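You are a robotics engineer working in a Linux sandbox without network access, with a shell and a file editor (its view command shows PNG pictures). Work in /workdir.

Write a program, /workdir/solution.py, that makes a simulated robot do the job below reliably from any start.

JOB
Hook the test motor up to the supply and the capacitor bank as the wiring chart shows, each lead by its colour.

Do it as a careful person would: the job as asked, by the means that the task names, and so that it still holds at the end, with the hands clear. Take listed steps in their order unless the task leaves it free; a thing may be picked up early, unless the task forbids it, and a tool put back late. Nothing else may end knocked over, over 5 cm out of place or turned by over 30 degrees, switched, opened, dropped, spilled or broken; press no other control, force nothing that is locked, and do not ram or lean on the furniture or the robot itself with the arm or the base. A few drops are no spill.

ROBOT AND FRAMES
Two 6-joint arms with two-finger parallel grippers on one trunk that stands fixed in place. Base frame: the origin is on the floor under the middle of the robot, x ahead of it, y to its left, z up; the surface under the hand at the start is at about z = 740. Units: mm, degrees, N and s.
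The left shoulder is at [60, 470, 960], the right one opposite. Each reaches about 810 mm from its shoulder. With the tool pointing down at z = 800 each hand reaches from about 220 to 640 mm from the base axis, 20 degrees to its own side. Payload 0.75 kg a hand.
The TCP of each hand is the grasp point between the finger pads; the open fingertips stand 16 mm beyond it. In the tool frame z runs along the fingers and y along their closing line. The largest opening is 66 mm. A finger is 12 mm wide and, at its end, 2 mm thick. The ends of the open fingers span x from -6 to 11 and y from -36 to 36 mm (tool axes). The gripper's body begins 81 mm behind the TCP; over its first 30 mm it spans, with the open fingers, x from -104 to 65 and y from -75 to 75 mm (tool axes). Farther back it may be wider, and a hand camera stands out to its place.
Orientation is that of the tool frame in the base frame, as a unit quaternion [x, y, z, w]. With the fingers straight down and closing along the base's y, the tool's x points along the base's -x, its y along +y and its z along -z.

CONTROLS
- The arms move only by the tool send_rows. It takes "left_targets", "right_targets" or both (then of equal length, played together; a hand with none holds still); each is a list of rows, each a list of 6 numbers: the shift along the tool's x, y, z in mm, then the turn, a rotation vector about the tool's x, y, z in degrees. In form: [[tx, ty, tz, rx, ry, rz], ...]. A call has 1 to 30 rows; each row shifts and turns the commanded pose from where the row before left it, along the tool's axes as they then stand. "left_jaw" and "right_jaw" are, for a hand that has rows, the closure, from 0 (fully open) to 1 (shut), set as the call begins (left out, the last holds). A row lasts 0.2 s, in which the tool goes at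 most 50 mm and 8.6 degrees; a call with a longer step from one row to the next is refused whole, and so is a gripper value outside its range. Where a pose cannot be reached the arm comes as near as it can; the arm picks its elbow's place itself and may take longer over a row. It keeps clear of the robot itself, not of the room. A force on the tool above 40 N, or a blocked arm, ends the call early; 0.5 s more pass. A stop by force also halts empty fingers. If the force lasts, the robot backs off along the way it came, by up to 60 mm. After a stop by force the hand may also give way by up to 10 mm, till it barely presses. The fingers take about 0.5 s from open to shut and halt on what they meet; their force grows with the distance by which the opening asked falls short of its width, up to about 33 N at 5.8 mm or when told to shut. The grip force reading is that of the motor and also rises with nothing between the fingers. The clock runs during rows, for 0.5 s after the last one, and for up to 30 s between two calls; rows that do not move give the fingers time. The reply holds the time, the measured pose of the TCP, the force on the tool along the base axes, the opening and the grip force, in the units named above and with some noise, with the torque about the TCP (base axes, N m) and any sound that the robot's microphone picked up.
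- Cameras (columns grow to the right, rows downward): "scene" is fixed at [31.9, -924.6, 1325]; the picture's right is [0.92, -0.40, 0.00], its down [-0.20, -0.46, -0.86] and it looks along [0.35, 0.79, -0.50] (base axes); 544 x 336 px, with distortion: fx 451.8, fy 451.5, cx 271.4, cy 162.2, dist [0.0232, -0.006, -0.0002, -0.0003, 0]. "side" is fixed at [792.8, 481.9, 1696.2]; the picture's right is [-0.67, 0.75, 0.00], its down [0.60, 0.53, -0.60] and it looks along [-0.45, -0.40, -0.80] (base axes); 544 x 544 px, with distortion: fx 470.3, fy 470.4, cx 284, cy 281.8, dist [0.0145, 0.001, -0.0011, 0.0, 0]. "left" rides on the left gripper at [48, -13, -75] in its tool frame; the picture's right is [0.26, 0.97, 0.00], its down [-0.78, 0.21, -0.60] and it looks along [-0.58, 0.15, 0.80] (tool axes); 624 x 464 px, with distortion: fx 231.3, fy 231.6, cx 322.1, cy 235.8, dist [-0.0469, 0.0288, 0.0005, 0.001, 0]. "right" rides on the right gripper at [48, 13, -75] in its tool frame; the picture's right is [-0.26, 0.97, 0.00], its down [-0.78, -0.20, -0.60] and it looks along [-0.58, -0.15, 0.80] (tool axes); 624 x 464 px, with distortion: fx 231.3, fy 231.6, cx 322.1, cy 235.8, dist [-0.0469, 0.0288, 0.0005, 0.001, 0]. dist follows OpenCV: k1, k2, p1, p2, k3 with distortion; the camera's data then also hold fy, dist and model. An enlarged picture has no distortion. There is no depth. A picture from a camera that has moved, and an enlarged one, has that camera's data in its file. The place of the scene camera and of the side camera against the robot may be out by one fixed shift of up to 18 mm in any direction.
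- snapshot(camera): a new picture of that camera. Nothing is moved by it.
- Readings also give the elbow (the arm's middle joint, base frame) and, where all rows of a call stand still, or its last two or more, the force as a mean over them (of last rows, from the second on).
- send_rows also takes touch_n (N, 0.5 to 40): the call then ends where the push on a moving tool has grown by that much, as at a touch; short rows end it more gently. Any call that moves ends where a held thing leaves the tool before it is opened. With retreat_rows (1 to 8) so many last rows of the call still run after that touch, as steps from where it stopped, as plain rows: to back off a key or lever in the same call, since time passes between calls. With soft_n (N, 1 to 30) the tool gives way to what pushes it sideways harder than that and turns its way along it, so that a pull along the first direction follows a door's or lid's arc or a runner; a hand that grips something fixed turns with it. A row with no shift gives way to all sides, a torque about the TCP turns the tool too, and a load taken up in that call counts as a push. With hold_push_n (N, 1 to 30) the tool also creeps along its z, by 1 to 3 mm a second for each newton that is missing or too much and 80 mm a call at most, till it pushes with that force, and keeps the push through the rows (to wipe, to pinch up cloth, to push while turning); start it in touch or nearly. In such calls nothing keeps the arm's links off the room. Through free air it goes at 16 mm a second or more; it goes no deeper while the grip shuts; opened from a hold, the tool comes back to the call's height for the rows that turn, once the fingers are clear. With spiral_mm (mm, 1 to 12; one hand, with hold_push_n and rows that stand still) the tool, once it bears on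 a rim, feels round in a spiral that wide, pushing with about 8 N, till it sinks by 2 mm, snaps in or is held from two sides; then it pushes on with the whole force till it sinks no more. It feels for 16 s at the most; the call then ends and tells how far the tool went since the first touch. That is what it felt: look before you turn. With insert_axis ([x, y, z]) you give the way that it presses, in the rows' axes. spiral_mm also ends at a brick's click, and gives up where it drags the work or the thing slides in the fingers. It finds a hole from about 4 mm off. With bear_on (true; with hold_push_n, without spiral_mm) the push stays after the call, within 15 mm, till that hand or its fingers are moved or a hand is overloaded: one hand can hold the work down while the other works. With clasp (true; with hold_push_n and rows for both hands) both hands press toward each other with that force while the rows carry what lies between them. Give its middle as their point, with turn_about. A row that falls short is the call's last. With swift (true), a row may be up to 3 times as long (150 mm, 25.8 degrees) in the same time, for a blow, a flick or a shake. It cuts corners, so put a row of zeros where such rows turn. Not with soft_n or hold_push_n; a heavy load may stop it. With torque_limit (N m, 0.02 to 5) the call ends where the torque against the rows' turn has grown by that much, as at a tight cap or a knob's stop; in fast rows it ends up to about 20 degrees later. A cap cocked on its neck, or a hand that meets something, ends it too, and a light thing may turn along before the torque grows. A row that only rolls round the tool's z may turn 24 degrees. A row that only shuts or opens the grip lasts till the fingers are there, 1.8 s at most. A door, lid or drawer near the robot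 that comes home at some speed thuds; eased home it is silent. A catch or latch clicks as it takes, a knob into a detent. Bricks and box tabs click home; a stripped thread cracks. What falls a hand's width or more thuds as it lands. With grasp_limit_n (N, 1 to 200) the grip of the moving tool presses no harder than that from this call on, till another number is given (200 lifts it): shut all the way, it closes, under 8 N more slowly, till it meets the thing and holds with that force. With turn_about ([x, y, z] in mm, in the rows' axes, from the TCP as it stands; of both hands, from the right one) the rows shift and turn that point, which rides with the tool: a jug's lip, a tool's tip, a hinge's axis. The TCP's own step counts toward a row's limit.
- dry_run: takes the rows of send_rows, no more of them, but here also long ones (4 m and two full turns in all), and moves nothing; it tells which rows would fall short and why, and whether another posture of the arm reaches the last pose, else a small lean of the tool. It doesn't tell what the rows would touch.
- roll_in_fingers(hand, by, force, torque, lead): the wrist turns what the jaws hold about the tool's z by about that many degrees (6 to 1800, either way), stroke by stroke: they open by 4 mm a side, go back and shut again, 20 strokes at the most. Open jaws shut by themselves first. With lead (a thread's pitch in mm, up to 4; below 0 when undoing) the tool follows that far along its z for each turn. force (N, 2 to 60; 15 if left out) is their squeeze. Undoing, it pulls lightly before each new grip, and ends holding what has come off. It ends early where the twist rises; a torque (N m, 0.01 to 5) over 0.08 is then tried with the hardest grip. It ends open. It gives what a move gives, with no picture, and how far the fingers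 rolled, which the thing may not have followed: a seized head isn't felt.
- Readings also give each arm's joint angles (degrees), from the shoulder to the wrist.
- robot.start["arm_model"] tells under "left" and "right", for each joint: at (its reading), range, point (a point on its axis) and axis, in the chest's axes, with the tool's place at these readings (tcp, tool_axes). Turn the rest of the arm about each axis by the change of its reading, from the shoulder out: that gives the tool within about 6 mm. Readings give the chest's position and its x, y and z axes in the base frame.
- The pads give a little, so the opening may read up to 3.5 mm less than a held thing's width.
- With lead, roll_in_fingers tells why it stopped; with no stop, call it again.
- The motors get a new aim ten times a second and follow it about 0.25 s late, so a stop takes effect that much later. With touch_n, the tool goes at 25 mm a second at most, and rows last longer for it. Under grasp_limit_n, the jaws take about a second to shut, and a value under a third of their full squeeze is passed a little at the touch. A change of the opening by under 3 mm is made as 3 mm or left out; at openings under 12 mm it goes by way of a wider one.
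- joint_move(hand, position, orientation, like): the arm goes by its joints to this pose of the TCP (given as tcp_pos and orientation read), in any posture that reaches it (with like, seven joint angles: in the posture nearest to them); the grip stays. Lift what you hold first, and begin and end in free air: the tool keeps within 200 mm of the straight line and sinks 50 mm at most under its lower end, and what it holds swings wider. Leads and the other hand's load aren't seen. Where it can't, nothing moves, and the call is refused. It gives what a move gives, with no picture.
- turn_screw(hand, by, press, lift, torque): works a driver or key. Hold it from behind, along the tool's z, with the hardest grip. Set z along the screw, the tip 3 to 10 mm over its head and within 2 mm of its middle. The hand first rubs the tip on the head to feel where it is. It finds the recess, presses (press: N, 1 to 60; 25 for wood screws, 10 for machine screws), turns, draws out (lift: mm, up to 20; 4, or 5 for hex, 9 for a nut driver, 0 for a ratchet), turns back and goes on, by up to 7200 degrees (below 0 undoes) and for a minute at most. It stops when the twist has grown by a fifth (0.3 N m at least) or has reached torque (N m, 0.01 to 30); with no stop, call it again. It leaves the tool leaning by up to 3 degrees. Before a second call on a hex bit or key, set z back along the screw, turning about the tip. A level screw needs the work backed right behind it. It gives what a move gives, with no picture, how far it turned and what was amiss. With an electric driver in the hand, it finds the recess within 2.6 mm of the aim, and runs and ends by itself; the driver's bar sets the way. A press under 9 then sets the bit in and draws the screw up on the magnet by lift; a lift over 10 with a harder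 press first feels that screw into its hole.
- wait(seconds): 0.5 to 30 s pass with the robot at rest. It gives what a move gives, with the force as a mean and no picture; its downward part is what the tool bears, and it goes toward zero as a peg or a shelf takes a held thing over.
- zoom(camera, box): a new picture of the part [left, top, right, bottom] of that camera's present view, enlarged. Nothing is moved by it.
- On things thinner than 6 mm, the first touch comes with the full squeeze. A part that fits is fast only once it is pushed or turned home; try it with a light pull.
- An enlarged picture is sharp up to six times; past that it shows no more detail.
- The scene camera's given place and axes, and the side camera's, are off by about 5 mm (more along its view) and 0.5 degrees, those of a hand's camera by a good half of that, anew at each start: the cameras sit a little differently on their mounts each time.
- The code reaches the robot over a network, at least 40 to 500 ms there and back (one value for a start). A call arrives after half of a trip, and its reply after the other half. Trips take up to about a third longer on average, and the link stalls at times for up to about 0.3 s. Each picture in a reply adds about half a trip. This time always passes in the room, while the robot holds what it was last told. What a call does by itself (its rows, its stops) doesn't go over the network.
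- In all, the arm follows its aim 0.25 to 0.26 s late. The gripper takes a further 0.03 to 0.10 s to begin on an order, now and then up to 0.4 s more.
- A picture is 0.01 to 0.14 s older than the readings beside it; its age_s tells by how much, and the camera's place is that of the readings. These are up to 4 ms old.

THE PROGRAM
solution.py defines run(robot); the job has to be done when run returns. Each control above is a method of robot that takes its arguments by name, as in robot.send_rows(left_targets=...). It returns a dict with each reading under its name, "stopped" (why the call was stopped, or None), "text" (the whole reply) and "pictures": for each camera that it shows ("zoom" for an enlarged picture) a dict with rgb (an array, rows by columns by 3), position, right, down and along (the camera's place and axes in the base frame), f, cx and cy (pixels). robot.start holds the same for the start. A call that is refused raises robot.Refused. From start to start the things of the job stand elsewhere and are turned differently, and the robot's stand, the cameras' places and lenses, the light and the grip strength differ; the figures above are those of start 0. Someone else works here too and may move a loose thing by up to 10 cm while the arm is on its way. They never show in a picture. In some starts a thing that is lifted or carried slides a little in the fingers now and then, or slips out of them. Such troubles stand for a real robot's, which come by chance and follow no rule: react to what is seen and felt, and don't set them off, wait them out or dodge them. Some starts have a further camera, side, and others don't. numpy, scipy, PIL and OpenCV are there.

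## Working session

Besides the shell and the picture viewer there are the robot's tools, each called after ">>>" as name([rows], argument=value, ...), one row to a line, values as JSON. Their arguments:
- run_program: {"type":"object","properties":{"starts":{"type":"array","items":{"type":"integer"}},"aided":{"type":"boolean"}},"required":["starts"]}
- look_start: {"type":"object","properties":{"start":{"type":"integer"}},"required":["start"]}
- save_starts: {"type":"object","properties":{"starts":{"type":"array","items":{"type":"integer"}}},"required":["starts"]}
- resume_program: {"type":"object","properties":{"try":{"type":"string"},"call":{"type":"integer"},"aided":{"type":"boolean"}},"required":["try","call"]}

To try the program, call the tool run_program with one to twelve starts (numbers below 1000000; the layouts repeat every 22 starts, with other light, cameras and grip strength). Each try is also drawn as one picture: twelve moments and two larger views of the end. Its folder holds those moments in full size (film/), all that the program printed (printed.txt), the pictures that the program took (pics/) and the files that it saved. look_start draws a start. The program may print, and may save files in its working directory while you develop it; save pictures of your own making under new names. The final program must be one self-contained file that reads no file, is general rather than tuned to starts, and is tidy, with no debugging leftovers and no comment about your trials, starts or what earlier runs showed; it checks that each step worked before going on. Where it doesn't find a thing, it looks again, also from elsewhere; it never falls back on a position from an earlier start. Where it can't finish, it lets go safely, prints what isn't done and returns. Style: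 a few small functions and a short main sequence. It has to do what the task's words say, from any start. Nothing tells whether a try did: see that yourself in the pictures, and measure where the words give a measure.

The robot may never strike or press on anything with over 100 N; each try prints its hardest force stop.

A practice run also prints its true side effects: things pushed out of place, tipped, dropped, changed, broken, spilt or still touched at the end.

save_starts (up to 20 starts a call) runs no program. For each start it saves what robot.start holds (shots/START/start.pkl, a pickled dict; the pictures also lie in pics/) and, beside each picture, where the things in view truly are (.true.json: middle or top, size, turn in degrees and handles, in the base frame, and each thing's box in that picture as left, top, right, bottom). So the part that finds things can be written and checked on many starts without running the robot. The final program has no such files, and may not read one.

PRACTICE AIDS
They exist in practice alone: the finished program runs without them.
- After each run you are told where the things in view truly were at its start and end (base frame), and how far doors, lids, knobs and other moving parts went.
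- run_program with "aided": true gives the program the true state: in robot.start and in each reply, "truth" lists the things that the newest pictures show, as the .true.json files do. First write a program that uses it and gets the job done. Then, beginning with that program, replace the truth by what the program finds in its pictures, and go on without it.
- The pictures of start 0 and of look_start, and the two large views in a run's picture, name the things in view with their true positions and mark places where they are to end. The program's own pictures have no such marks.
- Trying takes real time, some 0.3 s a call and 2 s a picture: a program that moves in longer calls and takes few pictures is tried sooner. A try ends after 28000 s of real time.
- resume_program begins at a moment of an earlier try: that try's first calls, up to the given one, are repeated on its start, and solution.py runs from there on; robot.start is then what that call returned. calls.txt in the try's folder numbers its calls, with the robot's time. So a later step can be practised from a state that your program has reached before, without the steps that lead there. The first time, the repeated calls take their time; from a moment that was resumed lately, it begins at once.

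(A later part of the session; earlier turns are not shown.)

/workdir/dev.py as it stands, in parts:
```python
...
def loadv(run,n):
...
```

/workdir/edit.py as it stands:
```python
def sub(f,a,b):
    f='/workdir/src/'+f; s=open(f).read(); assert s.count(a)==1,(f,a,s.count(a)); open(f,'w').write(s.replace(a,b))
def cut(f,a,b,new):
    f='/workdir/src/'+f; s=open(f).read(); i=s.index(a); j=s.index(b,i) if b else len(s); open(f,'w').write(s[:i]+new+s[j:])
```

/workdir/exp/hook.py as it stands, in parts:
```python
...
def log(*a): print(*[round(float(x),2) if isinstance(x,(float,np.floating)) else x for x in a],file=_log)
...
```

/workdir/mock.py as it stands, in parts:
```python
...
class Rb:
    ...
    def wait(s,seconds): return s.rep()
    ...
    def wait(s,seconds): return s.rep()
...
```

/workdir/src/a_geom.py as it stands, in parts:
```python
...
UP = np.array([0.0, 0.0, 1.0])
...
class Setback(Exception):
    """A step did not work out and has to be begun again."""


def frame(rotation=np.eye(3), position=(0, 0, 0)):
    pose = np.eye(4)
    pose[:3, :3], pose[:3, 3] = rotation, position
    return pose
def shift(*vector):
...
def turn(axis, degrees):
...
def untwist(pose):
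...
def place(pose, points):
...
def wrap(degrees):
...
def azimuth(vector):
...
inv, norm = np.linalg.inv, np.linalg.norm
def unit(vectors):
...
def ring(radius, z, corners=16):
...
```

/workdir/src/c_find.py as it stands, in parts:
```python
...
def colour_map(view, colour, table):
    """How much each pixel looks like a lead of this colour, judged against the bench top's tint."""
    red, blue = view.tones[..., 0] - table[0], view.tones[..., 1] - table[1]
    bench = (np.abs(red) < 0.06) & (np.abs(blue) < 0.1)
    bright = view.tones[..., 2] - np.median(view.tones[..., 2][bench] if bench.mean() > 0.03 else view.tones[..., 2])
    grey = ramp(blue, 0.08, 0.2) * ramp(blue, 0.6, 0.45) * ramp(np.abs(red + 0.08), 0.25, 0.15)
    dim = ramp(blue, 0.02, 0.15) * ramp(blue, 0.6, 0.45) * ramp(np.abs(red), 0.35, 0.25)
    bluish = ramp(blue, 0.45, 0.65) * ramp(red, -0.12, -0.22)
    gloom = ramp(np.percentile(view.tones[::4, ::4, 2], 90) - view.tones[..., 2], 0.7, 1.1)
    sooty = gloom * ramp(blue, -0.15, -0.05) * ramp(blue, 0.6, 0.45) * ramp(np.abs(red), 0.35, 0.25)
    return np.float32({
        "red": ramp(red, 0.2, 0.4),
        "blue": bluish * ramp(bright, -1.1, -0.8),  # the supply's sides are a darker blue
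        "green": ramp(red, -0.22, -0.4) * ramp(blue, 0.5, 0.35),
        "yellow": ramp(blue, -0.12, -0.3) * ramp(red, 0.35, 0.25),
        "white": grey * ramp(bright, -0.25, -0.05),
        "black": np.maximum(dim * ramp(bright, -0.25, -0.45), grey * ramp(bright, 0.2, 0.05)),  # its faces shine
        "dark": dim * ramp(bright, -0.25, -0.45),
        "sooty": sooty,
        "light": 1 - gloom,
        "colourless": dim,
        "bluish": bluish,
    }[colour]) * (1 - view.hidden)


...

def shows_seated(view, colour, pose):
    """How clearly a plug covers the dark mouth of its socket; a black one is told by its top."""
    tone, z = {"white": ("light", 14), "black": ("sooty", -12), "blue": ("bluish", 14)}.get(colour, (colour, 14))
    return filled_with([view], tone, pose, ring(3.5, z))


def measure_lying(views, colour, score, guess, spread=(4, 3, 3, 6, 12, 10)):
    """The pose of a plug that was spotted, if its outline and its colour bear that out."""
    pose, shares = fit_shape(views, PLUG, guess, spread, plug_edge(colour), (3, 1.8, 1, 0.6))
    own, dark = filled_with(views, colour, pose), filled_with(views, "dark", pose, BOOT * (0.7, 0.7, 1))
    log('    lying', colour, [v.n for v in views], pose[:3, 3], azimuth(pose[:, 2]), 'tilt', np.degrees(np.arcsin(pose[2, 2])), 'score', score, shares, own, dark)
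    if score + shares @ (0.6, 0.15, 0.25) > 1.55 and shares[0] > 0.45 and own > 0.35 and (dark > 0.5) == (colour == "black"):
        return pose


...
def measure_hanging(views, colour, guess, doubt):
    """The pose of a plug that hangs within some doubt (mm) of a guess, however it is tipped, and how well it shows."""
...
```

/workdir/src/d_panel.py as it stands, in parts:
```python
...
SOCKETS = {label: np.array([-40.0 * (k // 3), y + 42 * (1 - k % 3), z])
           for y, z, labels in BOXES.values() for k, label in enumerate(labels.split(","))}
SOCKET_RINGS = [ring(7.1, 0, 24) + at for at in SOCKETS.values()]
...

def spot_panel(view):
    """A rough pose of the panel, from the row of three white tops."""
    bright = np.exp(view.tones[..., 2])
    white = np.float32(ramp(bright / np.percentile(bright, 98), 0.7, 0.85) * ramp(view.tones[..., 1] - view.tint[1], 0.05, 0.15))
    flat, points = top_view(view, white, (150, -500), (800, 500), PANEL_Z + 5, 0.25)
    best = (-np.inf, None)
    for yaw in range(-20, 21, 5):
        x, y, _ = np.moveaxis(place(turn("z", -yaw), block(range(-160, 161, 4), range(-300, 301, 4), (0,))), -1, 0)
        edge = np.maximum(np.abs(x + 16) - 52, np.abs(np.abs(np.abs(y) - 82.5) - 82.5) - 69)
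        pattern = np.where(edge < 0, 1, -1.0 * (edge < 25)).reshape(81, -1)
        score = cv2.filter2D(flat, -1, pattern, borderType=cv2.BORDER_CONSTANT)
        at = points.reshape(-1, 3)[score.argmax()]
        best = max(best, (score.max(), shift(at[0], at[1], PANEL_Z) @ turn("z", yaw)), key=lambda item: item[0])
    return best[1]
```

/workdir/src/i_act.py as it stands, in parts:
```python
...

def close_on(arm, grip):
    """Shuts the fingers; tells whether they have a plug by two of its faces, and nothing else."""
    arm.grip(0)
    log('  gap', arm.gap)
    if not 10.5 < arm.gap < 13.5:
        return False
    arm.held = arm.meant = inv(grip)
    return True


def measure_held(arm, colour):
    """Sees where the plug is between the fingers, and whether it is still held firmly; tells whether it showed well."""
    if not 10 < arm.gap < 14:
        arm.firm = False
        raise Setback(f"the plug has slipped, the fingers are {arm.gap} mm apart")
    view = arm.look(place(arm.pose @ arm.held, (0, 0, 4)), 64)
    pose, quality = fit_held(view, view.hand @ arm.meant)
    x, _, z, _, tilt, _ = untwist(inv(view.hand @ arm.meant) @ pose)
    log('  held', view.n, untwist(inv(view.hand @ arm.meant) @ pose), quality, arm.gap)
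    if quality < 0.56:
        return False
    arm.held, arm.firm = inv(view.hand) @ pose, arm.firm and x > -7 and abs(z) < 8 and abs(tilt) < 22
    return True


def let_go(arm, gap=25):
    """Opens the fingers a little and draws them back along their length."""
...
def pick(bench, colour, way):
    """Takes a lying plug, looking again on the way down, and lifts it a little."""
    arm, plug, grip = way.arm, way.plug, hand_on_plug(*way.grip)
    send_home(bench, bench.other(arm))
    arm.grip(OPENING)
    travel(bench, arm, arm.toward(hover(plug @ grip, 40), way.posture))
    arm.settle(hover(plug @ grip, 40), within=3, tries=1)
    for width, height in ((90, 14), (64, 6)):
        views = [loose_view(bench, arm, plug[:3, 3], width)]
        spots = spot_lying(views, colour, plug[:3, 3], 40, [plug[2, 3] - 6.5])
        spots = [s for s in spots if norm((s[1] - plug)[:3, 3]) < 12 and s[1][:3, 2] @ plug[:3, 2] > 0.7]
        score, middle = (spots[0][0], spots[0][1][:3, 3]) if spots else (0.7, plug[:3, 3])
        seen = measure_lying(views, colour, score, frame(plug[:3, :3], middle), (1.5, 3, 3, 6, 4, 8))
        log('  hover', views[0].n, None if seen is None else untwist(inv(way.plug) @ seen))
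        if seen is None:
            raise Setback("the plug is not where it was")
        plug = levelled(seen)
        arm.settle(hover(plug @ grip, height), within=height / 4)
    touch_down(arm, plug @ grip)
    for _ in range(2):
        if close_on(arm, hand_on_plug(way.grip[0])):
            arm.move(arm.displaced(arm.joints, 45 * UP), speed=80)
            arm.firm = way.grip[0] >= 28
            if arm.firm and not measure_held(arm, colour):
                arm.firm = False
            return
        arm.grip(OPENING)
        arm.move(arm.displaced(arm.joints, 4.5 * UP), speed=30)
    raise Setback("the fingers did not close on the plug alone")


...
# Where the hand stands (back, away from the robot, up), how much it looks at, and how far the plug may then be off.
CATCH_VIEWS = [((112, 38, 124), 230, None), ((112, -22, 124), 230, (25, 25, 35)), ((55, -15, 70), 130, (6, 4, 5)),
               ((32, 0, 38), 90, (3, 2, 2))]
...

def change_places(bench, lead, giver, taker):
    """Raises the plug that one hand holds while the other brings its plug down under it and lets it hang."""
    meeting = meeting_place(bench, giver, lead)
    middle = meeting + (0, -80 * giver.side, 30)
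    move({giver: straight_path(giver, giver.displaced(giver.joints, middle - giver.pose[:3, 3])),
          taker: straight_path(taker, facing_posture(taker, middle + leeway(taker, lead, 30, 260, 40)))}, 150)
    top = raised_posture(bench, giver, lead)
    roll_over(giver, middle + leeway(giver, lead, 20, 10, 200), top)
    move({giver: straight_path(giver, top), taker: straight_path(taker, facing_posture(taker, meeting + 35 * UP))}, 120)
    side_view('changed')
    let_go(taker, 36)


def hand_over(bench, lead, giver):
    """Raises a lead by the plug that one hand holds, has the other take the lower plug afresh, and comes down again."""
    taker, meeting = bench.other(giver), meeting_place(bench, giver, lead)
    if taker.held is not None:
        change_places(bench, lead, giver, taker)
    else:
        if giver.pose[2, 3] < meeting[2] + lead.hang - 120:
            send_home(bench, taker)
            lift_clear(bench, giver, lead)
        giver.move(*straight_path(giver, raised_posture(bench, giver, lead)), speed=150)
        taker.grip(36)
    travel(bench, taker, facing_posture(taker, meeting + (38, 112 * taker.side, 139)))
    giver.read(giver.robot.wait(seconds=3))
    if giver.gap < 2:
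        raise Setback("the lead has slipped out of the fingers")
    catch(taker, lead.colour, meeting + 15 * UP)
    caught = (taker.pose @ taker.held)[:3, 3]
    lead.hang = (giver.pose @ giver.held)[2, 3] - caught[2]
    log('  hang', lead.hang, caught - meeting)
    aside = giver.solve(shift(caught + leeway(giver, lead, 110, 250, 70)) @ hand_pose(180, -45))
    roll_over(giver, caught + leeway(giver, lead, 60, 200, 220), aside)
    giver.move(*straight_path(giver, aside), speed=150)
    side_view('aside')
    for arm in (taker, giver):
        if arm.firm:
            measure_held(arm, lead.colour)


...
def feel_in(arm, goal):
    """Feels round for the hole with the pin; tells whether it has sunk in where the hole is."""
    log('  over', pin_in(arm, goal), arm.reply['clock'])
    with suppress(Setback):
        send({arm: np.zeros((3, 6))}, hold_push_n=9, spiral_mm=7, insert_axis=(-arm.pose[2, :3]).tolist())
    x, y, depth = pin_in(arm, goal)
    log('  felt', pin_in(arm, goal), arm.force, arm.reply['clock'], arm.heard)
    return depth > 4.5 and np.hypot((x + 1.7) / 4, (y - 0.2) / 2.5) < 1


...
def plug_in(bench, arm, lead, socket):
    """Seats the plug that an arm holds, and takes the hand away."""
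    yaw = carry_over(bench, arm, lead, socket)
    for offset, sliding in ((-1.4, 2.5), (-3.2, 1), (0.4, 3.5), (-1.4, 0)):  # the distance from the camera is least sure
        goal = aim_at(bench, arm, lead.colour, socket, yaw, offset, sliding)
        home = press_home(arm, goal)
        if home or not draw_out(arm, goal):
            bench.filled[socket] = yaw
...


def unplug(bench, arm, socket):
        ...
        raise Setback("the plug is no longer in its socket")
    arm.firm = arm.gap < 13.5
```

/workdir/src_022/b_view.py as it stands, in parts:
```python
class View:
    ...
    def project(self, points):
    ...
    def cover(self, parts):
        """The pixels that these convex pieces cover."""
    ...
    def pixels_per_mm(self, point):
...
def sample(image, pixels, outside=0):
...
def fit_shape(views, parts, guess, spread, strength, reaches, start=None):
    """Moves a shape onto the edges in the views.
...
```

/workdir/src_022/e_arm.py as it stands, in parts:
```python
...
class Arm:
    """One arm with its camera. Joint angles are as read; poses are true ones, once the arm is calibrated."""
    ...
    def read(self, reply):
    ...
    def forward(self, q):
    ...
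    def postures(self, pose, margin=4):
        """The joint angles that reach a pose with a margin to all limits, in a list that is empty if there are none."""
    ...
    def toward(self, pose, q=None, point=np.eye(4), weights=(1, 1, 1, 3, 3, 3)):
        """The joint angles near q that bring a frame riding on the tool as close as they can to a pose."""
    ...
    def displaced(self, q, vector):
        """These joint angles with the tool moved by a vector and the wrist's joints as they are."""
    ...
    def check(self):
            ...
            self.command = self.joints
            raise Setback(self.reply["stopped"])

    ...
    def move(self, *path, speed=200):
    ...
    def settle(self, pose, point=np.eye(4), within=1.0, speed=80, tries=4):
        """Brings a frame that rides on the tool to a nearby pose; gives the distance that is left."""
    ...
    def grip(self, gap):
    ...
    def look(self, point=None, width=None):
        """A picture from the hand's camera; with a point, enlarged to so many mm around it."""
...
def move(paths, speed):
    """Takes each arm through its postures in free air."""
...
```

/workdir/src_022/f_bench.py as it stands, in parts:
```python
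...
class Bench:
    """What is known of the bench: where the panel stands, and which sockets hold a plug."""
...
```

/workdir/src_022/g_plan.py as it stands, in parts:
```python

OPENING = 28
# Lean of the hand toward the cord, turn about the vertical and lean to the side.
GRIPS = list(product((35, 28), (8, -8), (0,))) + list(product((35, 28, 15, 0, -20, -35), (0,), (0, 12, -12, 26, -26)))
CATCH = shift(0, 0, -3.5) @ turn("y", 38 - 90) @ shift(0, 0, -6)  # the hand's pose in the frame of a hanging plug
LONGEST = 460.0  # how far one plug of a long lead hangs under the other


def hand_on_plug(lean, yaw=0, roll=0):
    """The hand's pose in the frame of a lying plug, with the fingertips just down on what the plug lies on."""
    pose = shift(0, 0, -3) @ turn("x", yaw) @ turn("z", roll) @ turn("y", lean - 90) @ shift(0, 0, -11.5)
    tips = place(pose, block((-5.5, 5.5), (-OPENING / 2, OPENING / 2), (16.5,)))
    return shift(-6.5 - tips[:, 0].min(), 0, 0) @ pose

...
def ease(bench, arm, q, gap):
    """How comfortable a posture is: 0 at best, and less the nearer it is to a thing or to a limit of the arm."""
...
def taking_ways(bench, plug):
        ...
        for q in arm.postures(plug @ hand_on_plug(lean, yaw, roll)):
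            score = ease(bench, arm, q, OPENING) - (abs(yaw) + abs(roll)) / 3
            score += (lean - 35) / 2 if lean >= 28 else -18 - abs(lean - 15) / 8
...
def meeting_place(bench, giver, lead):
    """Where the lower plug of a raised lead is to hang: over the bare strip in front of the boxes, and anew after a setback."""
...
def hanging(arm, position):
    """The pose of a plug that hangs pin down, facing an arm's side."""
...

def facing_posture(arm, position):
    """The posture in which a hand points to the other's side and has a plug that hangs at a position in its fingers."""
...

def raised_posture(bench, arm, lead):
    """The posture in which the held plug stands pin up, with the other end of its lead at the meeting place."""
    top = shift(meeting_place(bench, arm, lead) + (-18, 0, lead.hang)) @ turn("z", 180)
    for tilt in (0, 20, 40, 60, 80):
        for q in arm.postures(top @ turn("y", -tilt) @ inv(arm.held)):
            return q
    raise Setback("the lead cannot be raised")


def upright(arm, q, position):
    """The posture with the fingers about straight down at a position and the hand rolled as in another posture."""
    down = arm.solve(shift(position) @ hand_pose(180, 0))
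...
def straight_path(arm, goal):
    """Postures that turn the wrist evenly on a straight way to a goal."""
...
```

View /workdir/v/a.png

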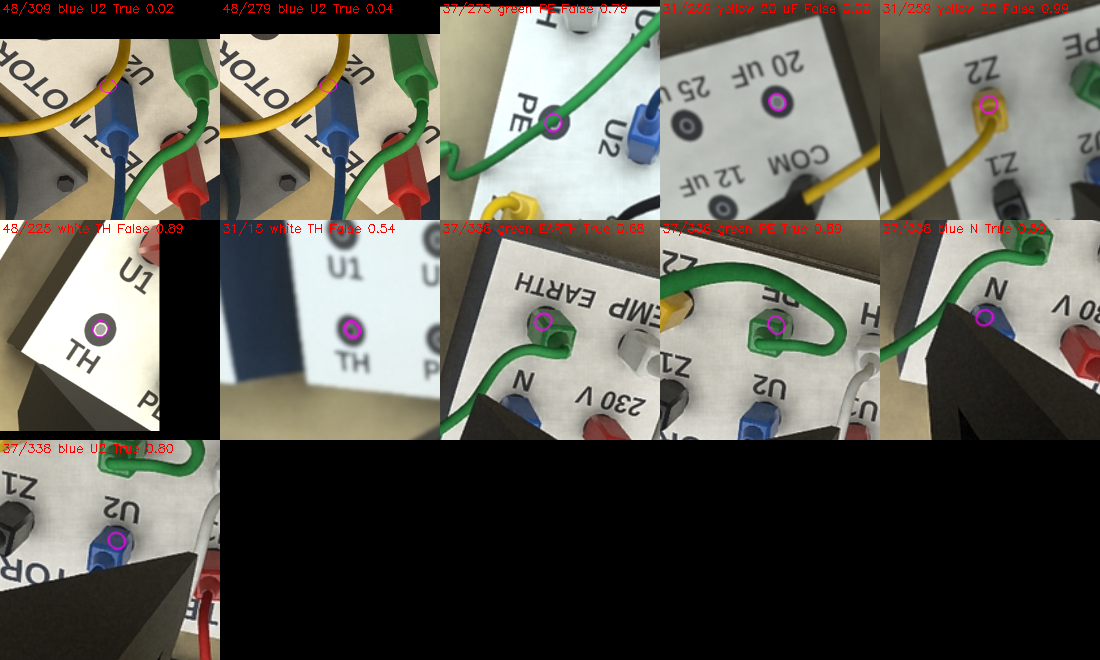

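```bash
cd /workdir && python3 - <<'E'
from edit import *
cut('c_find.py','def shows_seated','def measure_lying','')
sub('c_find.py','''        "light": 1 - gloom,\n''','')
sub('d_panel.py','def spot_panel(view):','''def sleeve_contrast(view, mouth):
    """How much brighter than all of the dark collar round it the sleeve of a socket shows; a plug covers both."""
    sleeve, collar = sample(view.tones[..., 2], view.project(place(mouth, [ring(1.3, 0), ring(4.9, 0)])))
    return sleeve.mean() - collar.max()


def spot_panel(view):''')
E
cat > t63.py <<'E'
from dev import *
from multiprocessing import Pool
def one(f):
    run=f.split('/')[1]; n=int(f[-7:-4]); d=pickle.load(open(f,'rb'))
    if d['panel'] is None or n<12 or d['caller'] in('measure_held','catch') or d.get('held') is not None: return []
    v=loadv(run,n); out=[]
    panel,sh=fit_shape([v], SOCKET_RINGS, d['panel'], (2, 2, 2, 0.7, 0.7, 0.7), dark_edge, (2.5, 1.5, 0.7))
    for (s,at),share in zip(SOCKETS.items(),sh):
        p=panel@shift(at); u=v.project(p[:3,3]); ray=unit(p[:3,3]-v.camera[:3,3]); ang=np.degrees(np.arccos(-ray[2]))
        if 1.2<v.pixels_per_mm(p[:3,3])<10 and (u>30).all() and (u<v.size-30).all() and ang<45 and (v.cover([place(p,ring(9,0))])*v.hidden).sum()==0:
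            out.append((s,s in d['filled'],round(float(sleeve_contrast(v,p)),2),round(float(share),2),int(ang),round(float(v.pixels_per_mm(p[:3,3])),1),run[-2:],n))
    return out
R=sum(Pool(2).map(one,glob.glob('runs/022_*/views/*.pkl')),[])
for f in(True,False):
    G=sorted([r for r in R if r[1]==f],key=lambda r:r[2]*(-1 if f else 1))
    print(f,len(G),np.percentile([r[2] for r in G],[5,25,50,75,95]),np.percentile([r[3] for r in G],[5,25,50,75,95])); print(G[:12])
G=[r for r in R if not r[1]]; print(np.mean([r[2]>0.12 and r[3]>0.7 for r in G]))
E
python3 t63.py
```

```text
True 166 [-0.6  -0.41 -0.27 -0.15 -0.05] [0.32 0.42 0.49 0.54 0.65]
[('TEMP', True, -0.0, 0.59, 25, 1.8, '37', 200), ('TEMP', True, -0.01, 0.56, 25, 1.8, '37', 272), ('TH', True, -0.01, 0.2, 12, 1.8, '25', 286), ('TEMP', True, -0.02, 0.59, 25, 1.8, '37', 338), ('TH', True, -0.02, 0.33, 12, 1.8, '25', 332), ('TH', True, -0.02, 0.33, 11, 1.8, '25', 315), ('U2', True, -0.04, 0.44, 16, 1.8, '25', 332), ('230 V', True, -0.05, 0.58, 16, 1.7, '25', 315), ('U2', True, -0.05, 0.5, 15, 1.8, '25', 315), ('EARTH', True, -0.05, 0.65, 17, 1.8, '31', 258), ('TH', True, -0.06, 0.47, 43, 4.2, '48', 309), ('230 V', True, -0.06, 0.56, 16, 1.7, '25', 286)]
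False 176 [-0.77 -0.31  0.13  0.51  0.61] [0.67 1.   1.   1.   1.  ]
[('20 uF', False, -1.24, 1.0, 8, 4.1, '37', 48), ('16 uF', False, -1.19, 0.11, 44, 5.1, '48', 58), ('16 uF', False, -1.18, 0.11, 44, 5.1, '48', 57), ('30 uF', False, -1.02, 1.0, 35, 4.9, '25', 22), ('115 V', False, -0.98, 0.76, 33, 1.6, '31', 294), ('COM', False, -0.88, 1.0, 9, 4.0, '37', 49), ('115 V', False, -0.78, 0.76, 33, 1.6, '31', 258), ('30 uF', False, -0.77, 1.0, 34, 5.1, '31', 72), ('30 uF', False, -0.77, 1.0, 34, 5.1, '31', 73), ('30 uF', False, -0.77, 1.0, 34, 4.9, '31', 71), ('25 uF', False, -0.67, 1.0, 15, 4.1, '37', 49), ('EARTH', False, -0.64, 1.0, 40, 4.6, '37', 280)]
0.48863636363636365
```

```bash
cd /workdir && cat >> t63.py <<'E'
G=sorted([r for r in R if r[1]],key=lambda r:-r[3]); print([(r[0],r[3],r[4]) for r in G[:16]])
G=sorted([r for r in R if not r[1]],key=lambda r:r[3]); print([(r[0],r[3],r[4]) for r in G[:20]])
E
python3 t63.py | tail -2; grep -h inspect runs/022_*/log.txt | cut -c1-260
```

```text
[('COM', 0.76, 8), ('PE', 0.7, 12), ('EARTH', 0.68, 18), ('PE', 0.67, 13), ('PE', 0.67, 12), ('COM', 0.66, 8), ('TH', 0.66, 19), ('Z2', 0.66, 9), ('U1', 0.65, 17), ('U1', 0.65, 8), ('U1', 0.65, 7), ('U1', 0.65, 7), ('EARTH', 0.65, 17), ('PE', 0.65, 12), ('PE', 0.64, 12), ('Z2', 0.63, 13)]
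[('16 uF', 0.11, 44), ('16 uF', 0.11, 44), ('U1', 0.17, 30), ('PE', 0.19, 19), ('U2', 0.33, 29), ('COM', 0.43, 44), ('Z2', 0.46, 24), ('Z2', 0.55, 19), ('COM', 0.63, 8), ('COM', 0.68, 8), ('Z2', 0.71, 9), ('COM', 0.76, 8), ('115 V', 0.76, 33), ('115 V', 0.76, 33), ('Z1', 0.8, 13), ('Z1', 0.8, 19), ('PE', 0.81, 18), ('COM', 0.83, 44), ('Z1', 0.83, 8), ('12 uF', 0.83, 29)]
  inspect 286 {'115 V': np.float64(1.0), '230 V': np.float64(0.6), 'N': np.float64(0.5), 'AUX': np.float64(0.0), 'TEMP': np.float64(0.0), 'EARTH': np.float64(0.9), 'U1': np.float64(0.6), 'U2': np.float64(0.4), 'Z1': np.float64(0.5), 'TH': np.float64(0.2), 'PE'
  inspect 287 {'115 V': np.float64(0.0), '230 V': np.float64(0.0), 'N': np.float64(0.0), 'AUX': np.float64(0.0), 'TEMP': np.float64(0.0), 'EARTH': np.float64(0.0), 'U1': np.float64(0.5), 'U2': np.float64(0.5), 'Z1': np.float64(0.4), 'TH': np.float64(0.7), 'PE'
  inspect 315 {'115 V': np.float64(1.0), '230 V': np.float64(0.6), 'N': np.float64(0.5), 'AUX': np.float64(0.0), 'TEMP': np.float64(0.0), 'EARTH': np.float64(1.0), 'U1': np.float64(0.6), 'U2': np.float64(0.5), 'Z1': np.float64(0.5), 'TH': np.float64(0.3), 'PE'
  inspect 316 {'115 V': np.float64(0.0), '230 V': np.float64(0.0), 'N': np.float64(0.0), 'AUX': np.float64(0.0), 'TEMP': np.float64(0.0), 'EARTH': np.float64(0.0), 'U1': np.float64(0.6), 'U2': np.float64(0.5), 'Z1': np.float64(0.3), 'TH': np.float64(0.5), 'PE'
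  inspect 332 {'115 V': np.float64(1.0), '230 V': np.float64(0.6), 'N': np.float64(0.5), 'AUX': np.float64(0.0), 'TEMP': np.float64(0.0), 'EARTH': np.float64(1.0), 'U1': np.float64(0.6), 'U2': np.float64(0.4), 'Z1': np.float64(0.5), 'TH': np.float64(0.3), 'PE'
  inspect 333 {'115 V': np.float64(0.0), '230 V': np.float64(0.0), 'N': np.float64(0.0), 'AUX': np.float64(0.0), 'TEMP': np.float64(0.0), 'EARTH': np.float64(0.0), 'U1': np.float64(0.6), 'U2': np.float64(0.5), 'Z1': np.float64(0.3), 'TH': np.float64(0.5), 'PE'
  inspect 258 {'115 V': np.float64(0.8), '230 V': np.float64(0.4), 'N': np.float64(0.7), 'AUX': np.float64(1.0), 'TEMP': np.float64(0.5), 'EARTH': np.float64(0.6), 'U1': np.float64(0.4), 'U2': np.float64(0.5), 'Z1': np.float64(0.6), 'TH': np.float64(0.5), 'PE'
  inspect 259 {'115 V': np.float64(0.0), '230 V': np.float64(0.0), 'N': np.float64(0.0), 'AUX': np.float64(0.0), 'TEMP': np.float64(0.0), 'EARTH': np.float64(0.0), 'U1': np.float64(0.6), 'U2': np.float64(0.5), 'Z1': np.float64(0.6), 'TH': np.float64(0.4), 'PE'
  inspect 294 {'115 V': np.float64(0.8), '230 V': np.float64(0.3), 'N': np.float64(0.4), 'AUX': np.float64(1.0), 'TEMP': np.float64(0.5), 'EARTH': np.float64(0.7), 'U1': np.float64(0.4), 'U2': np.float64(0.5), 'Z1': np.float64(0.6), 'TH': np.float64(0.4), 'PE'
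  inspect 295 {'115 V': np.float64(0.0), '230 V': np.float64(0.0), 'N': np.float64(0.0), 'AUX': np.float64(0.0), 'TEMP': np.float64(0.0), 'EARTH': np.float64(0.0), 'U1': np.float64(0.6), 'U2': np.float64(0.5), 'Z1': np.float64(0.5), 'TH': np.float64(0.3), 'PE'
  inspect 200 {'115 V': np.float64(1.0), '230 V': np.float64(0.5), 'N': np.float64(0.6), 'AUX': np.float64(1.0), 'TEMP': np.float64(0.6), 'EARTH': np.float64(1.0), 'U1': np.float64(0.6), 'U2': np.float64(0.5), 'Z1': np.float64(0.6), 'TH': np.float64(0.5), 'PE'
  inspect 201 {'115 V': np.float64(0.0), '230 V': np.float64(0.0), 'N': np.float64(0.0), 'AUX': np.float64(0.0), 'TEMP': np.float64(0.0), 'EARTH': np.float64(0.0), 'U1': np.float64(0.6), 'U2': np.float64(0.5), 'Z1': np.float64(0.2), 'TH': np.float64(0.5), 'PE'
  inspect 272 {'115 V': np.float64(1.0), '230 V': np.float64(0.5), 'N': np.float64(0.6), 'AUX': np.float64(1.0), 'TEMP': np.float64(0.6), 'EARTH': np.float64(1.0), 'U1': np.float64(0.6), 'U2': np.float64(0.6), 'Z1': np.float64(0.5), 'TH': np.float64(0.4), 'PE'
  inspect 273 {'115 V': np.float64(0.0), '230 V': np.float64(0.0), 'N': np.float64(0.0), 'AUX': np.float64(0.0), 'TEMP': np.float64(0.0), 'EARTH': np.float64(0.0), 'U1': np.float64(0.6), 'U2': np.float64(0.5), 'Z1': np.float64(0.4), 'TH': np.float64(0.5), 'PE'
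  inspect 338 {'115 V': np.float64(1.0), '230 V': np.float64(0.5), 'N': np.float64(0.4), 'AUX': np.float64(1.0), 'TEMP': np.float64(0.6), 'EARTH': np.float64(0.5), 'U1': np.float64(0.5), 'U2': np.float64(0.6), 'Z1': np.float64(0.5), 'TH': np.float64(0.4), 'PE'
  inspect 339 {'115 V': np.float64(0.0), '230 V': np.float64(0.0), 'N': np.float64(0.0), 'AUX': np.float64(0.0), 'TEMP': np.float64(0.0), 'EARTH': np.float64(0.0), 'U1': np.float64(0.6), 'U2': np.float64(0.5), 'Z1': np.float64(0.4), 'TH': np.float64(0.6), 'PE'
  inspect 276 {'115 V': np.float64(0.0), '230 V': np.float64(0.0), 'N': np.float64(0.0), 'AUX': np.float64(0.0), 'TEMP': np.float64(0.0), 'EARTH': np.float64(0.0), 'U1': np.float64(0.5), 'U2': np.float64(0.6), 'Z1': np.float64(0.8), 'TH': np.float64(0.7), 'PE'
  inspect 306 {'115 V': np.float64(0.0), '230 V': np.float64(0.0), 'N': np.float64(0.0), 'AUX': np.float64(0.0), 'TEMP': np.float64(0.0), 'EARTH': np.float64(0.0), 'U1': np.float64(0.5), 'U2': np.float64(0.5), 'Z1': np.float64(0.8), 'TH': np.float64(0.7), 'PE'
  inspect 336 {'115 V': np.float64(0.0), '230 V': np.float64(0.0), 'N': np.float64(0.0), 'AUX': np.float64(0.0), 'TEMP': np.float64(0.0), 'EARTH': np.float64(0.0), 'U1': np.float64(0.5), 'U2': np.float64(0.5), 'Z1': np.float64(0.9), 'TH': np.float64(0.7), 'PE'
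```

```bash
cd /workdir && python3 - <<'E'
from edit import *
cut('d_panel.py','def sleeve_contrast','def spot_panel','')
cut('g_plan.py','def raised_posture','def upright','''def raised_posture(bench, arm, lead):
    """The posture in which the held plug stands pin up, with the other end of its lead at the meeting place."""
    top = shift(meeting_place(bench, arm, lead) + lead.hang * UP)
    for tilt, facing in product((0, 20, 40, 60, 80), (*lead.facings, *FACINGS)):
        plug = top @ turn("z", 180 - facing * arm.side) @ shift(18, 0, 0) @ turn("y", -tilt)
        for q in arm.postures(plug @ inv(arm.held)):
            return q
    raise Setback("the lead cannot be raised")


''')
sub('g_plan.py','''LONGEST = 460.0''','''FACINGS = (90, 65, 115, 0, -25)  # how far the hand that holds a lead up is turned from ahead toward the other's side
LONGEST = 460.0''')
E
cat > t65.py <<'E'
from dev import *
U2=pickle.load(open('U2.pkl','rb'))
class R: start=pickle.load(open('shots/0/start.pkl','rb'))
arms={n:Arm(R,n) for n in('left','right')}; b=Bench(arms)
for facing in (90,65,115,0,-25):
  for lean in (35,28,15,0,-20,-35,38):
    ok=0;N=0;worst=0;back=-1;qs=[]
    for L in range(22):
      b.panel=shift(*U2[L][:2],788)
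      for arm in arms.values():
        for hang in (460,380):
          arm.held=inv(hand_on_plug(lean) if lean!=38 else CATCH); lead=SimpleNamespace(hang=hang,setbacks=0,facings=(facing,))
          N+=1
          try: q=raised_posture(b,arm,lead)
          except Setback: continue
          P=arm.forward(q)@arm.held
          if P[2,2]>0.99 and abs(wrap(azimuth(P[:,0])-180+facing*arm.side))<1: ok+=1
          if L%5==0:
            up=upright(arm,q,meeting_place(b,arm,lead)+(0,0,250)); arm.joints=up
            for p in straight_path(arm,q):
              g=-arm.forward(p)[2,:3]; worst=max(worst,abs(np.degrees(np.arcsin(g[1])))); back=max(back,g[0])
            qs.append(q)
    print(facing,lean,ok,N,'side',round(worst),'x',round(back,2),np.min(qs,0).round(),np.max(qs,0).round())
E
python3 t65.py
```

```text
90 35 88 88 side 16 x -0.29 [ 39. -15.  91. 133.  49.  38.] [ 55.   2. 120. 148.  70.  64.]
90 28 88 88 side 16 x -0.28 [ 38. -17.  88. 122.  43.  45.] [ 54.  -0. 119. 140.  64.  73.]
90 15 88 88 side 14 x -0.26 [ 36. -20.  81. 100.  38.  67.] [ 52.  -2. 114. 117.  57.  93.]
90 0 88 88 side 11 x -0.23 [ 35. -21.  67.  65.  40.  98.] [ 51.   0. 104.  86.  58. 123.]
90 -20 80 88 side 8 x -0.19 [ 36. -16.  30.  38.  55. 125.] [ 52.  15.  85.  55.  82. 149.]
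90 -35 37 88 side 6 x -0.15 [ 39.  -8.  43.  29.  73. 141.] [ 55.  11.  67.  39.  85. 149.]
90 38 88 88 side 16 x -0.29 [ 41. -14.  90. 137.  51.  35.] [ 57.   4. 119. 151.  71.  61.]
65 35 52 88 side 15 x -0.35 [  46.  -19.   99. -169.   37.  -13.] [ 73.  -5. 120. 170.  67.  58.]
65 28 60 88 side 15 x -0.35 [  44.  -22.   99. -169.   26.  -19.] [ 73.  -8. 123. 169.  61.  54.]
65 15 70 88 side 13 x -0.33 [  50.  -25.   92. -154.    7.  -73.] [ 74. -13. 118. 164.  24.  76.]
65 0 78 88 side 7 x -0.25 [  50.  -25.   79.  -50.    9. -160.] [ 74. -11. 108.  69.  26. 166.]
65 -20 52 88 side 5 x -0.19 [  42.  -20.   48.  -12.   42. -168.] [ 74.   2.  89.  52.  74. 170.]
65 -35 24 88 side 3 x -0.15 [ 46.  -8.  57.   9.  67. 143.] [ 55.   1.  67.  36.  79. 171.]
65 38 48 88 side 15 x -0.35 [ 47. -14.  99. 140.  42.  11.] [ 57.  -3. 119. 171.  69.  54.]
115 35 88 88 side 18 x -0.25 [ 34.  -3.  71. 125.  74.  64.] [ 46.  16. 107. 130.  89.  88.]
115 28 88 88 side 17 x -0.24 [ 33.  -4.  66. 117.  72.  70.] [ 44.  15. 105. 122.  87.  94.]
115 15 86 88 side 15 x -0.22 [ 31.  -5.  55. 102.  72.  82.] [ 41.  17.  99. 107.  84. 106.]
115 0 78 88 side 13 x -0.2 [30. -5. 28. 84. 75. 97.] [ 40.  26.  89.  89.  86. 126.]
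115 -20 40 88 side 12 x -0.17 [ 31.  -1.  30.  46.  74. 116.] [ 42.  24.  70.  70.  96. 145.]
115 -35 16 88 side 7 x -0.15 [ 39.   1.  43.  36.  79. 129.] [ 46.  11.  57.  50.  94. 143.]
115 38 88 88 side 18 x -0.25 [ 36.  -2.  71. 128.  74.  62.] [ 48.  17. 107. 133.  89.  86.]
0 35 88 88 side 18 x -0.25 [  79.   12.   73. -127.   79.  -95.] [  95.   15.   89. -124.  101.  -74.]
0 28 88 88 side 17 x -0.24 [  80.   12.   69. -119.   78. -100.] [  96.   14.   86. -117.   99.  -79.]
0 15 88 88 side 15 x -0.23 [  82.   12.   57. -107.   79. -109.] [  99.   16.   78. -102.   98.  -89.]
0 0 88 88 side 14 x -0.21 [  83.   13.   32.  -95.   83. -124.] [ 100.   24.   66.  -86.   99. -101.]
0 -20 44 88 side 12 x -0.17 [  36.   -7.   30.  -76.   68. -121.] [ 98.  22.  60.  50. 107. 149.]
0 -35 0 88 side 6 x -0.15 [ 39.  -8.  43.  29.  73. 141.] [ 55.  11.  67.  39.  85. 149.]
0 38 88 88 side 18 x -0.26 [  77.   12.   73. -130.   78.  -93.] [  93.   16.   89. -127.  100.  -72.]
-25 35 84 88 side 22 x -0.23 [  78.   30.   37. -132.   91. -118.] [  92.   36.   63. -126.  113.  -97.]
-25 28 64 88 side 23 x -0.22 [  38.   -5.   28. -127.   54. -124.] [ 93.  38.  92. 123. 113.  73.]
-25 15 44 88 side 21 x -0.21 [  36.  -19.   37. -114.   38. -114.] [ 95.  38.  98. 100. 114.  93.]
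-25 0 0 88 side 11 x -0.23 [ 35. -21.  67.  65.  40.  98.] [ 51.   0. 104.  86.  58. 123.]
-25 -20 0 88 side 8 x -0.19 [ 36. -16.  30.  38.  55. 125.] [ 52.  15.  85.  55.  82. 149.]
-25 -35 0 88 side 6 x -0.15 [ 39.  -8.  43.  29.  73. 141.] [ 55.  11.  67.  39.  85. 149.]
-25 38 88 88 side 22 x -0.23 [  77.   29.   41. -133.   90. -115.] [  91.   34.   66. -128.  113.  -95.]
```

```bash
cd /workdir && cat runs/02[012]_*/log.txt | grep -E '!! stopped| setback' | sed -E 's/[0-9]+(\.[0-9]+)?/N/g' | sort | uniq -c | sort -rn | cut -c1-230; cat exp/e10.py; cat brief.sh ins.sh
```

```text
     70  setback the hanging plug is not in sight
     60   !! stopped send_rows  it sank and bears again, or is held from two sides; the com plug_in
     57   !! stopped send_rows  it sank and bears again, or is held from two sides; the com press_home
     53   !! stopped send_rows  the force on the tool passed its limit at N N (the reading move
     36  setback stopped in row N (left hand): the force on the tool passed its limit at N N (the readings are from after the stop); the commanded pose is now the measured one
     17  setback the fingers did not close on the hanging plug
     12  setback the plug is not where it was
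     10  setback the plug does not sit well between the fingers
      9  setback stopped in row N (right hand): the force on the tool passed its limit at N N (the readings are from after the stop); the commanded pose is now the measured one
      7  setback the plug does not go in
      7  setback the lead cannot be raised
      5  setback the plug does not show between the fingers
      4  setback the fingers did not close on the plug alone
      4  setback stopped in row N (right hand): the arm was blocked; the commanded pose is now the measured one
      4   !! stopped send_rows  the arm was blocked; the commanded pose is now the measured bear
      3  setback it found no way there; nothing moved
      2  setback the plug does not come out
      2  setback stopped in row N (left hand): the held thing left the tool; the commanded pose is now the measured one
      2   !! stopped send_rows  the held thing left the tool; the commanded pose is now the move
      2   !! stopped send_rows  the arm was blocked; the commanded pose is now the measured move
      1  setback the plug is no longer in its socket
      1  setback the plug has slipped, the fingers are N mm apart
      1  setback no plug is in sight and within reach
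      1  setback in recovery stopped in row N (left hand): the force on the tool passed its limit at N N (the readings are from after the stop); the commanded pose is now the measured one
      1   !! stopped send_rows  the force on the tool passed its limit at N N (the reading bear
def stroke(arm, goal, side):
    tip, mouth = arm.held @ shift(0, 0, 28), goal @ shift(0, 0, 14)
    out = turn("z", azimuth(arm.pose[:3, 3] - arm.pose[:3, 2] * arm.reach - arm.shoulder))[:3, :3]
    at = lambda: out.T @ (arm.pose @ tip - mouth)[:3, 3]
    P=[]
    for ahead, up in ((-10, 8), (-7, 4.5), (-4.5, 2)):
        arm.move(arm.toward(shift(out @ (ahead, side, up)) @ mouth, point=tip), speed=60); P.append(at())
    end = arm.toward(shift(out @ (0.5, side, -4.5)) @ mouth, point=tip)
    drive({arm: arm.commands([end])}, speed=10); P.append(at()); f=out.T@arm.force
    ok=False
    if pin_in(arm, goal)[2] > 2.0:
        drive({arm: [arm.command + arm.toward(shift(-4*UP) @ arm.pose) - arm.joints]}, speed=10); P.append(at())
        ok=P[-2][2]-P[-1][2]>1.2
    log(' st',side,*P,'F',f,'IN'*int(ok))
    return ok
def run(robot):
    bench=restore(robot,'/workdir/runs/022_start25/cp_194.pkl'); lead=bench.leads[0]; L,R=bench.arms['left'],bench.arms['right']
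    for arm,socket in ((L,'Z1'),(L,'TH'),(R,'PE'),(R,'20 uF'),(R,'COM')):
        yaw=carry_over(bench,arm,lead,socket)
        for rep in range(2):
            goal=seated(bench,socket,yaw)
            for height in (24,10):
                arm.settle(goal @ shift(0, 0, 14 - height), arm.held @ shift(0, 0, 28), within=height / 3, tries=2)
                measure_held(arm,lead.colour); goal=sight_socket(bench,arm,socket,yaw)
            goal=goal@shift(-1.8,0,0); t=arm.reply['clock']
            for side in (0,1.2,-1.2,2.4,-2.4,0.6,-0.6):
                if stroke(arm,goal,side): break
            log(' took',arm.reply['clock']-t)
            draw_out(arm,goal)
        arm.move(arm.displaced(arm.joints,80*UP))
#!/bin/bash
grep -v "^  over\|^  enter\|^  press\|^  unload\|^  aim\|^  down\|^  sight\|^    lying\|^  \.\.\|^  carry\|^  held\|^    hanging\|^  felt\|^  gap\|^  pull\|^  hover [0-9]* \[" /workdir/runs/${1/_/_start}/log.txt | sed 's/array//g; s/  */ /g; s/\[ /[/g; s/\. /  /g; s/\.,/,/g; s/\.\]/]/g; s/CHECKPOINT/CP/; s/(the readings.*//; s/the force on the tool passed its limit/force/' | cut -c1-150
#!/bin/bash
# ins.sh RUN_START from_call to_call
awk -v a=$2 -v b=$3 '/^CHECKPOINT/{c=$(NF-4)} c>=a&&c<b' /workdir/runs/${1/_/_start}/log.txt | grep -v "^  \.\.\|hanging\|lying\|!! stopped send_rows it sank" | sed 's/  */ /g; s/\[ /[/g; s/\. / /g; s/\.\]/]/g; s/heard://g' | cut -c1-130
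```

```bash
cd /workdir && cat runs/02[12]_*/log.txt | awk '/^  catch/{k="catch"} /^  down/{k="pick"} /^  gap/{print k,$2; k="other"}' | sort -k1,1 -k2,2n | uniq -c | awk '{printf "%s:%s(%s) ",$2,$3,$1}'; echo; cat runs/022_*/log.txt | grep -E '^ plan|^  gap|^  down|not close on the plug' | awk '/^ plan/{printf "\n%s %s %s %s %s:",$2,$3,$4,$5,$6; p=0} /^  down/{p=1} /^  gap/{if(p)printf " %s",$2; if($2>10.5&&$2<13.5)p=0}' | tr '\n' ';'
```

```text
catch:0.0(1) catch:10.0(1) catch:10.4(1) catch:11.3(1) catch:11.7(4) catch:11.8(27) catch:11.9(31) catch:12.0(26) catch:15.9(2) catch:16.5(1) catch:16.6(1) catch:16.8(1) catch:17.0(3) other:0.0(5) other:11.8(4) other:11.9(3) other:12.0(1) pick:0.0(2) pick:11.7(4) pick:11.8(15) pick:11.9(20) pick:12.0(13) pick:13.2(1) pick:13.5(2) pick:13.9(1) 
;-8.86 right (35, 0, 0): 11.8;-2.46 left (35, 0, 0): 11.8;-3.5 left (28, 0, 0): 11.8;0.0 right (35, 0, 0):;0.0 right (35, 0, 0):;-2.67 right (35, 8, 0):;-7.32 right (35, -8, 0):;-2.41 right (35, 0, 0):;-4.0 right (35, 0, 12): 11.8;-18.0 left (15, 0, 0): 11.8;-19.88 right (0, 0, 0): 11.8;0.0 left (35, 0, 0): 11.9;0.0 left (35, 0, 0): 11.9;-4.0 right (35, 0, -12): 11.9;-18.0 right (15, 0, 0): 11.9;-11.17 left (28, 0, 0): 11.9;-0.51 right (35, 0, 0): 11.9;-19.88 right (0, 0, 0): 11.9;0.0 left (35, 0, 0): 12.0;0.0 right (35, 0, 0): 12.0;-1.7 left (35, 0, 0): 11.9;-22.65 right (0, 0, 0): 11.8;-8.43 right (28, 8, 0): 11.9;-24.1 left (28, 0, -26): 0.0 0.0;-24.1 left (28, 0, -26): 0.0 0.0;-30.06 left (0, 0, -26): 13.9 12.0;-22.94 left (0, 0, 0): 11.9;-26.38 left (-20, 0, 12):;-26.38 right (-20, 0, 12): 11.9;0.0 left (35, 0, 0): 11.9;-3.14 left (35, 0, 0): 11.9;0.0 right (35, 0, 0): 11.9;-4.0 left (35, 0, -12): 11.9;-18.0 right (15, 0, 0): 11.9;-20.89 left (0, 0, 0): 11.9;-8.67 right (35, 0, 26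): 13.5 0.0;-8.67 right (35, 0, 26): 13.5 0.0;-12.3 right (35, 0, 26): 11.9;-14.71 right (28, 8, 0): 11.9;-7.5 right (28, 0, 12): 11.9
```

```bash
cd /workdir && python3 - <<'E'
from edit import *
sub('a_geom.py','''    """A step did not work out and has to be begun again."""
''','''    """A step did not work out and has to be begun again."""


class Stop(Setback):
    """The robot has ended a move early."""
''')
sub('e_arm.py','raise Setback(self.reply["stopped"])','raise Stop(self.reply["stopped"])')
sub('c_find.py','own > 0.35','own > 0.2')
# plan
sub('g_plan.py','''OPENING = 28
''','')
sub('g_plan.py','''FACINGS = (90, 65, 115, 0, -25)  # how far the hand that holds a lead up is turned from ahead toward the other's side
''','''FACINGS = (90, 115, 0)  # how far the hand that holds a lead up may be turned from ahead toward the other's side
''')
sub('g_plan.py','''def hand_on_plug(''','''def opening(roll=0):
    """How wide the fingers come down on a plug; a hand that leans to the side would else reach over it."""
    return 28 - abs(roll) / 4


def hand_on_plug(''')
sub('g_plan.py','(-OPENING / 2, OPENING / 2)','(-opening(roll) / 2, opening(roll) / 2)')
sub('g_plan.py','ease(bench, arm, q, OPENING) - (abs(yaw) + abs(roll)) / 3','ease(bench, arm, q, opening(roll)) - abs(yaw) / 3 - roll ** 2 / 42')
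sub('g_plan.py','(*lead.facings, *FACINGS)','lead.facings')
sub('g_plan.py','''def facing_posture(''','''def following(arm, plug):
    """A hanging plug's pose, turned only as far as a hand from the side can turn after it."""
    plain = hanging(arm, plug[:3, 3])
    turns = Rotation.from_matrix((inv(plain) @ plug)[:3, :3]).as_euler("XYZ", degrees=True)
    turns[2] = wrap(4 * turns[2]) / 4
    x, y, z = (turns - turns.clip(-3, 3)).clip((-45, -30, -28), (45, 5, 28))
    return plain @ turn("x", x) @ turn("y", y) @ turn("z", z)


def facing_posture(''')
# act
cut('i_act.py','def close_on','def measure_held','''def close_on(arm, grip, firm=True):
    """Shuts the fingers; tells whether they have a plug by two of its faces, and nothing else."""
    arm.grip(0)
    log('  gap', arm.gap)
    if not 10.5 < arm.gap < 14.5:
        return False
    arm.held = arm.meant = inv(grip)
    arm.firm = firm and arm.gap < 12.6
    return True


''')
sub('i_act.py','    arm.grip(OPENING)\n    travel','    arm.grip(opening(way.grip[2]))\n    travel')
sub('i_act.py','else (0.7, plug','else (0.9, plug')
cut('i_act.py','        if close_on(arm, hand_on_plug','    raise Setback("the fingers did not close on the plug alone")','''        if close_on(arm, hand_on_plug(way.grip[0]), firm=way.grip[0] >= 28):
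            arm.move(arm.displaced(arm.joints, 45 * UP), speed=80)
            if arm.firm and not measure_held(arm, colour):
                arm.firm = False
            return
        arm.grip(opening(way.grip[2]))
        arm.move(arm.displaced(arm.joints, 4.5 * UP), speed=30)
''')
cut('i_act.py','CATCH_VIEWS = ','def change_places','''CATCH_VIEWS = [((112, 38, 124), 280, None), ((112, -22, 124), 280, (25, 25, 35)), ((55, -15, 70), 130, (6, 4, 5)),
               ((32, 0, 38), 90, (3, 2, 2))]


def catch(arm, colour, position):
    """Takes a plug that hangs about at a position, looking at it on the way in."""
    plug = seen = hanging(arm, position)
    views = []
    for (back, ahead, up), width, doubt in CATCH_VIEWS:
        arm.move(arm.toward(plug @ shift(back, ahead * arm.side, -up) @ CATCH), speed=100)
        views.append(arm.look(plug[:3, 3], width))
        if doubt:
            seen, quality = measure_hanging(views[-3:], colour, seen, doubt)
            if quality < 1.25:
                raise Setback("the hanging plug is not in sight")
            plug = following(arm, seen)
    arm.move(arm.toward(plug @ shift(14, 0, -12) @ CATCH), speed=80)
    arm.settle(plug @ CATCH, within=1.2, speed=50, tries=3)
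    log('  catch', untwist(inv(hanging(arm, plug[:3, 3])) @ plug)[3:], untwist(inv(plug) @ seen)[3:], untwist(inv(plug @ CATCH) @ arm.pose), arm.joints)
    if not close_on(arm, CATCH):
        let_go(arm, 36)
        raise Setback("the fingers did not close on the hanging plug")


''')
sub('i_act.py','''    giver.read(giver.robot.wait(seconds=3))''','''    lead.hand_overs += 1
    giver.read(giver.robot.wait(seconds=3))''') if False else None
sub('i_act.py','((-1.4, 2.5), (-3.2, 1), (0.4, 3.5), (-1.4, 0))','((0.4, 2.5), (-1.4, 1), (2.2, 3.5), (0.4, 0))')
sub('i_act.py','np.hypot((x + 1.7) / 4, (y - 0.2) / 2.5) < 1','np.hypot((x + 1) / 3.5, y / 2.5) < 1')
sub('i_act.py','arm.firm = arm.gap < 13.5','arm.firm = arm.gap < 12.6')
E
grep -n OPENING src/*.py
```

```text
src/j_main.py:16:                arm.grip(OPENING)
```

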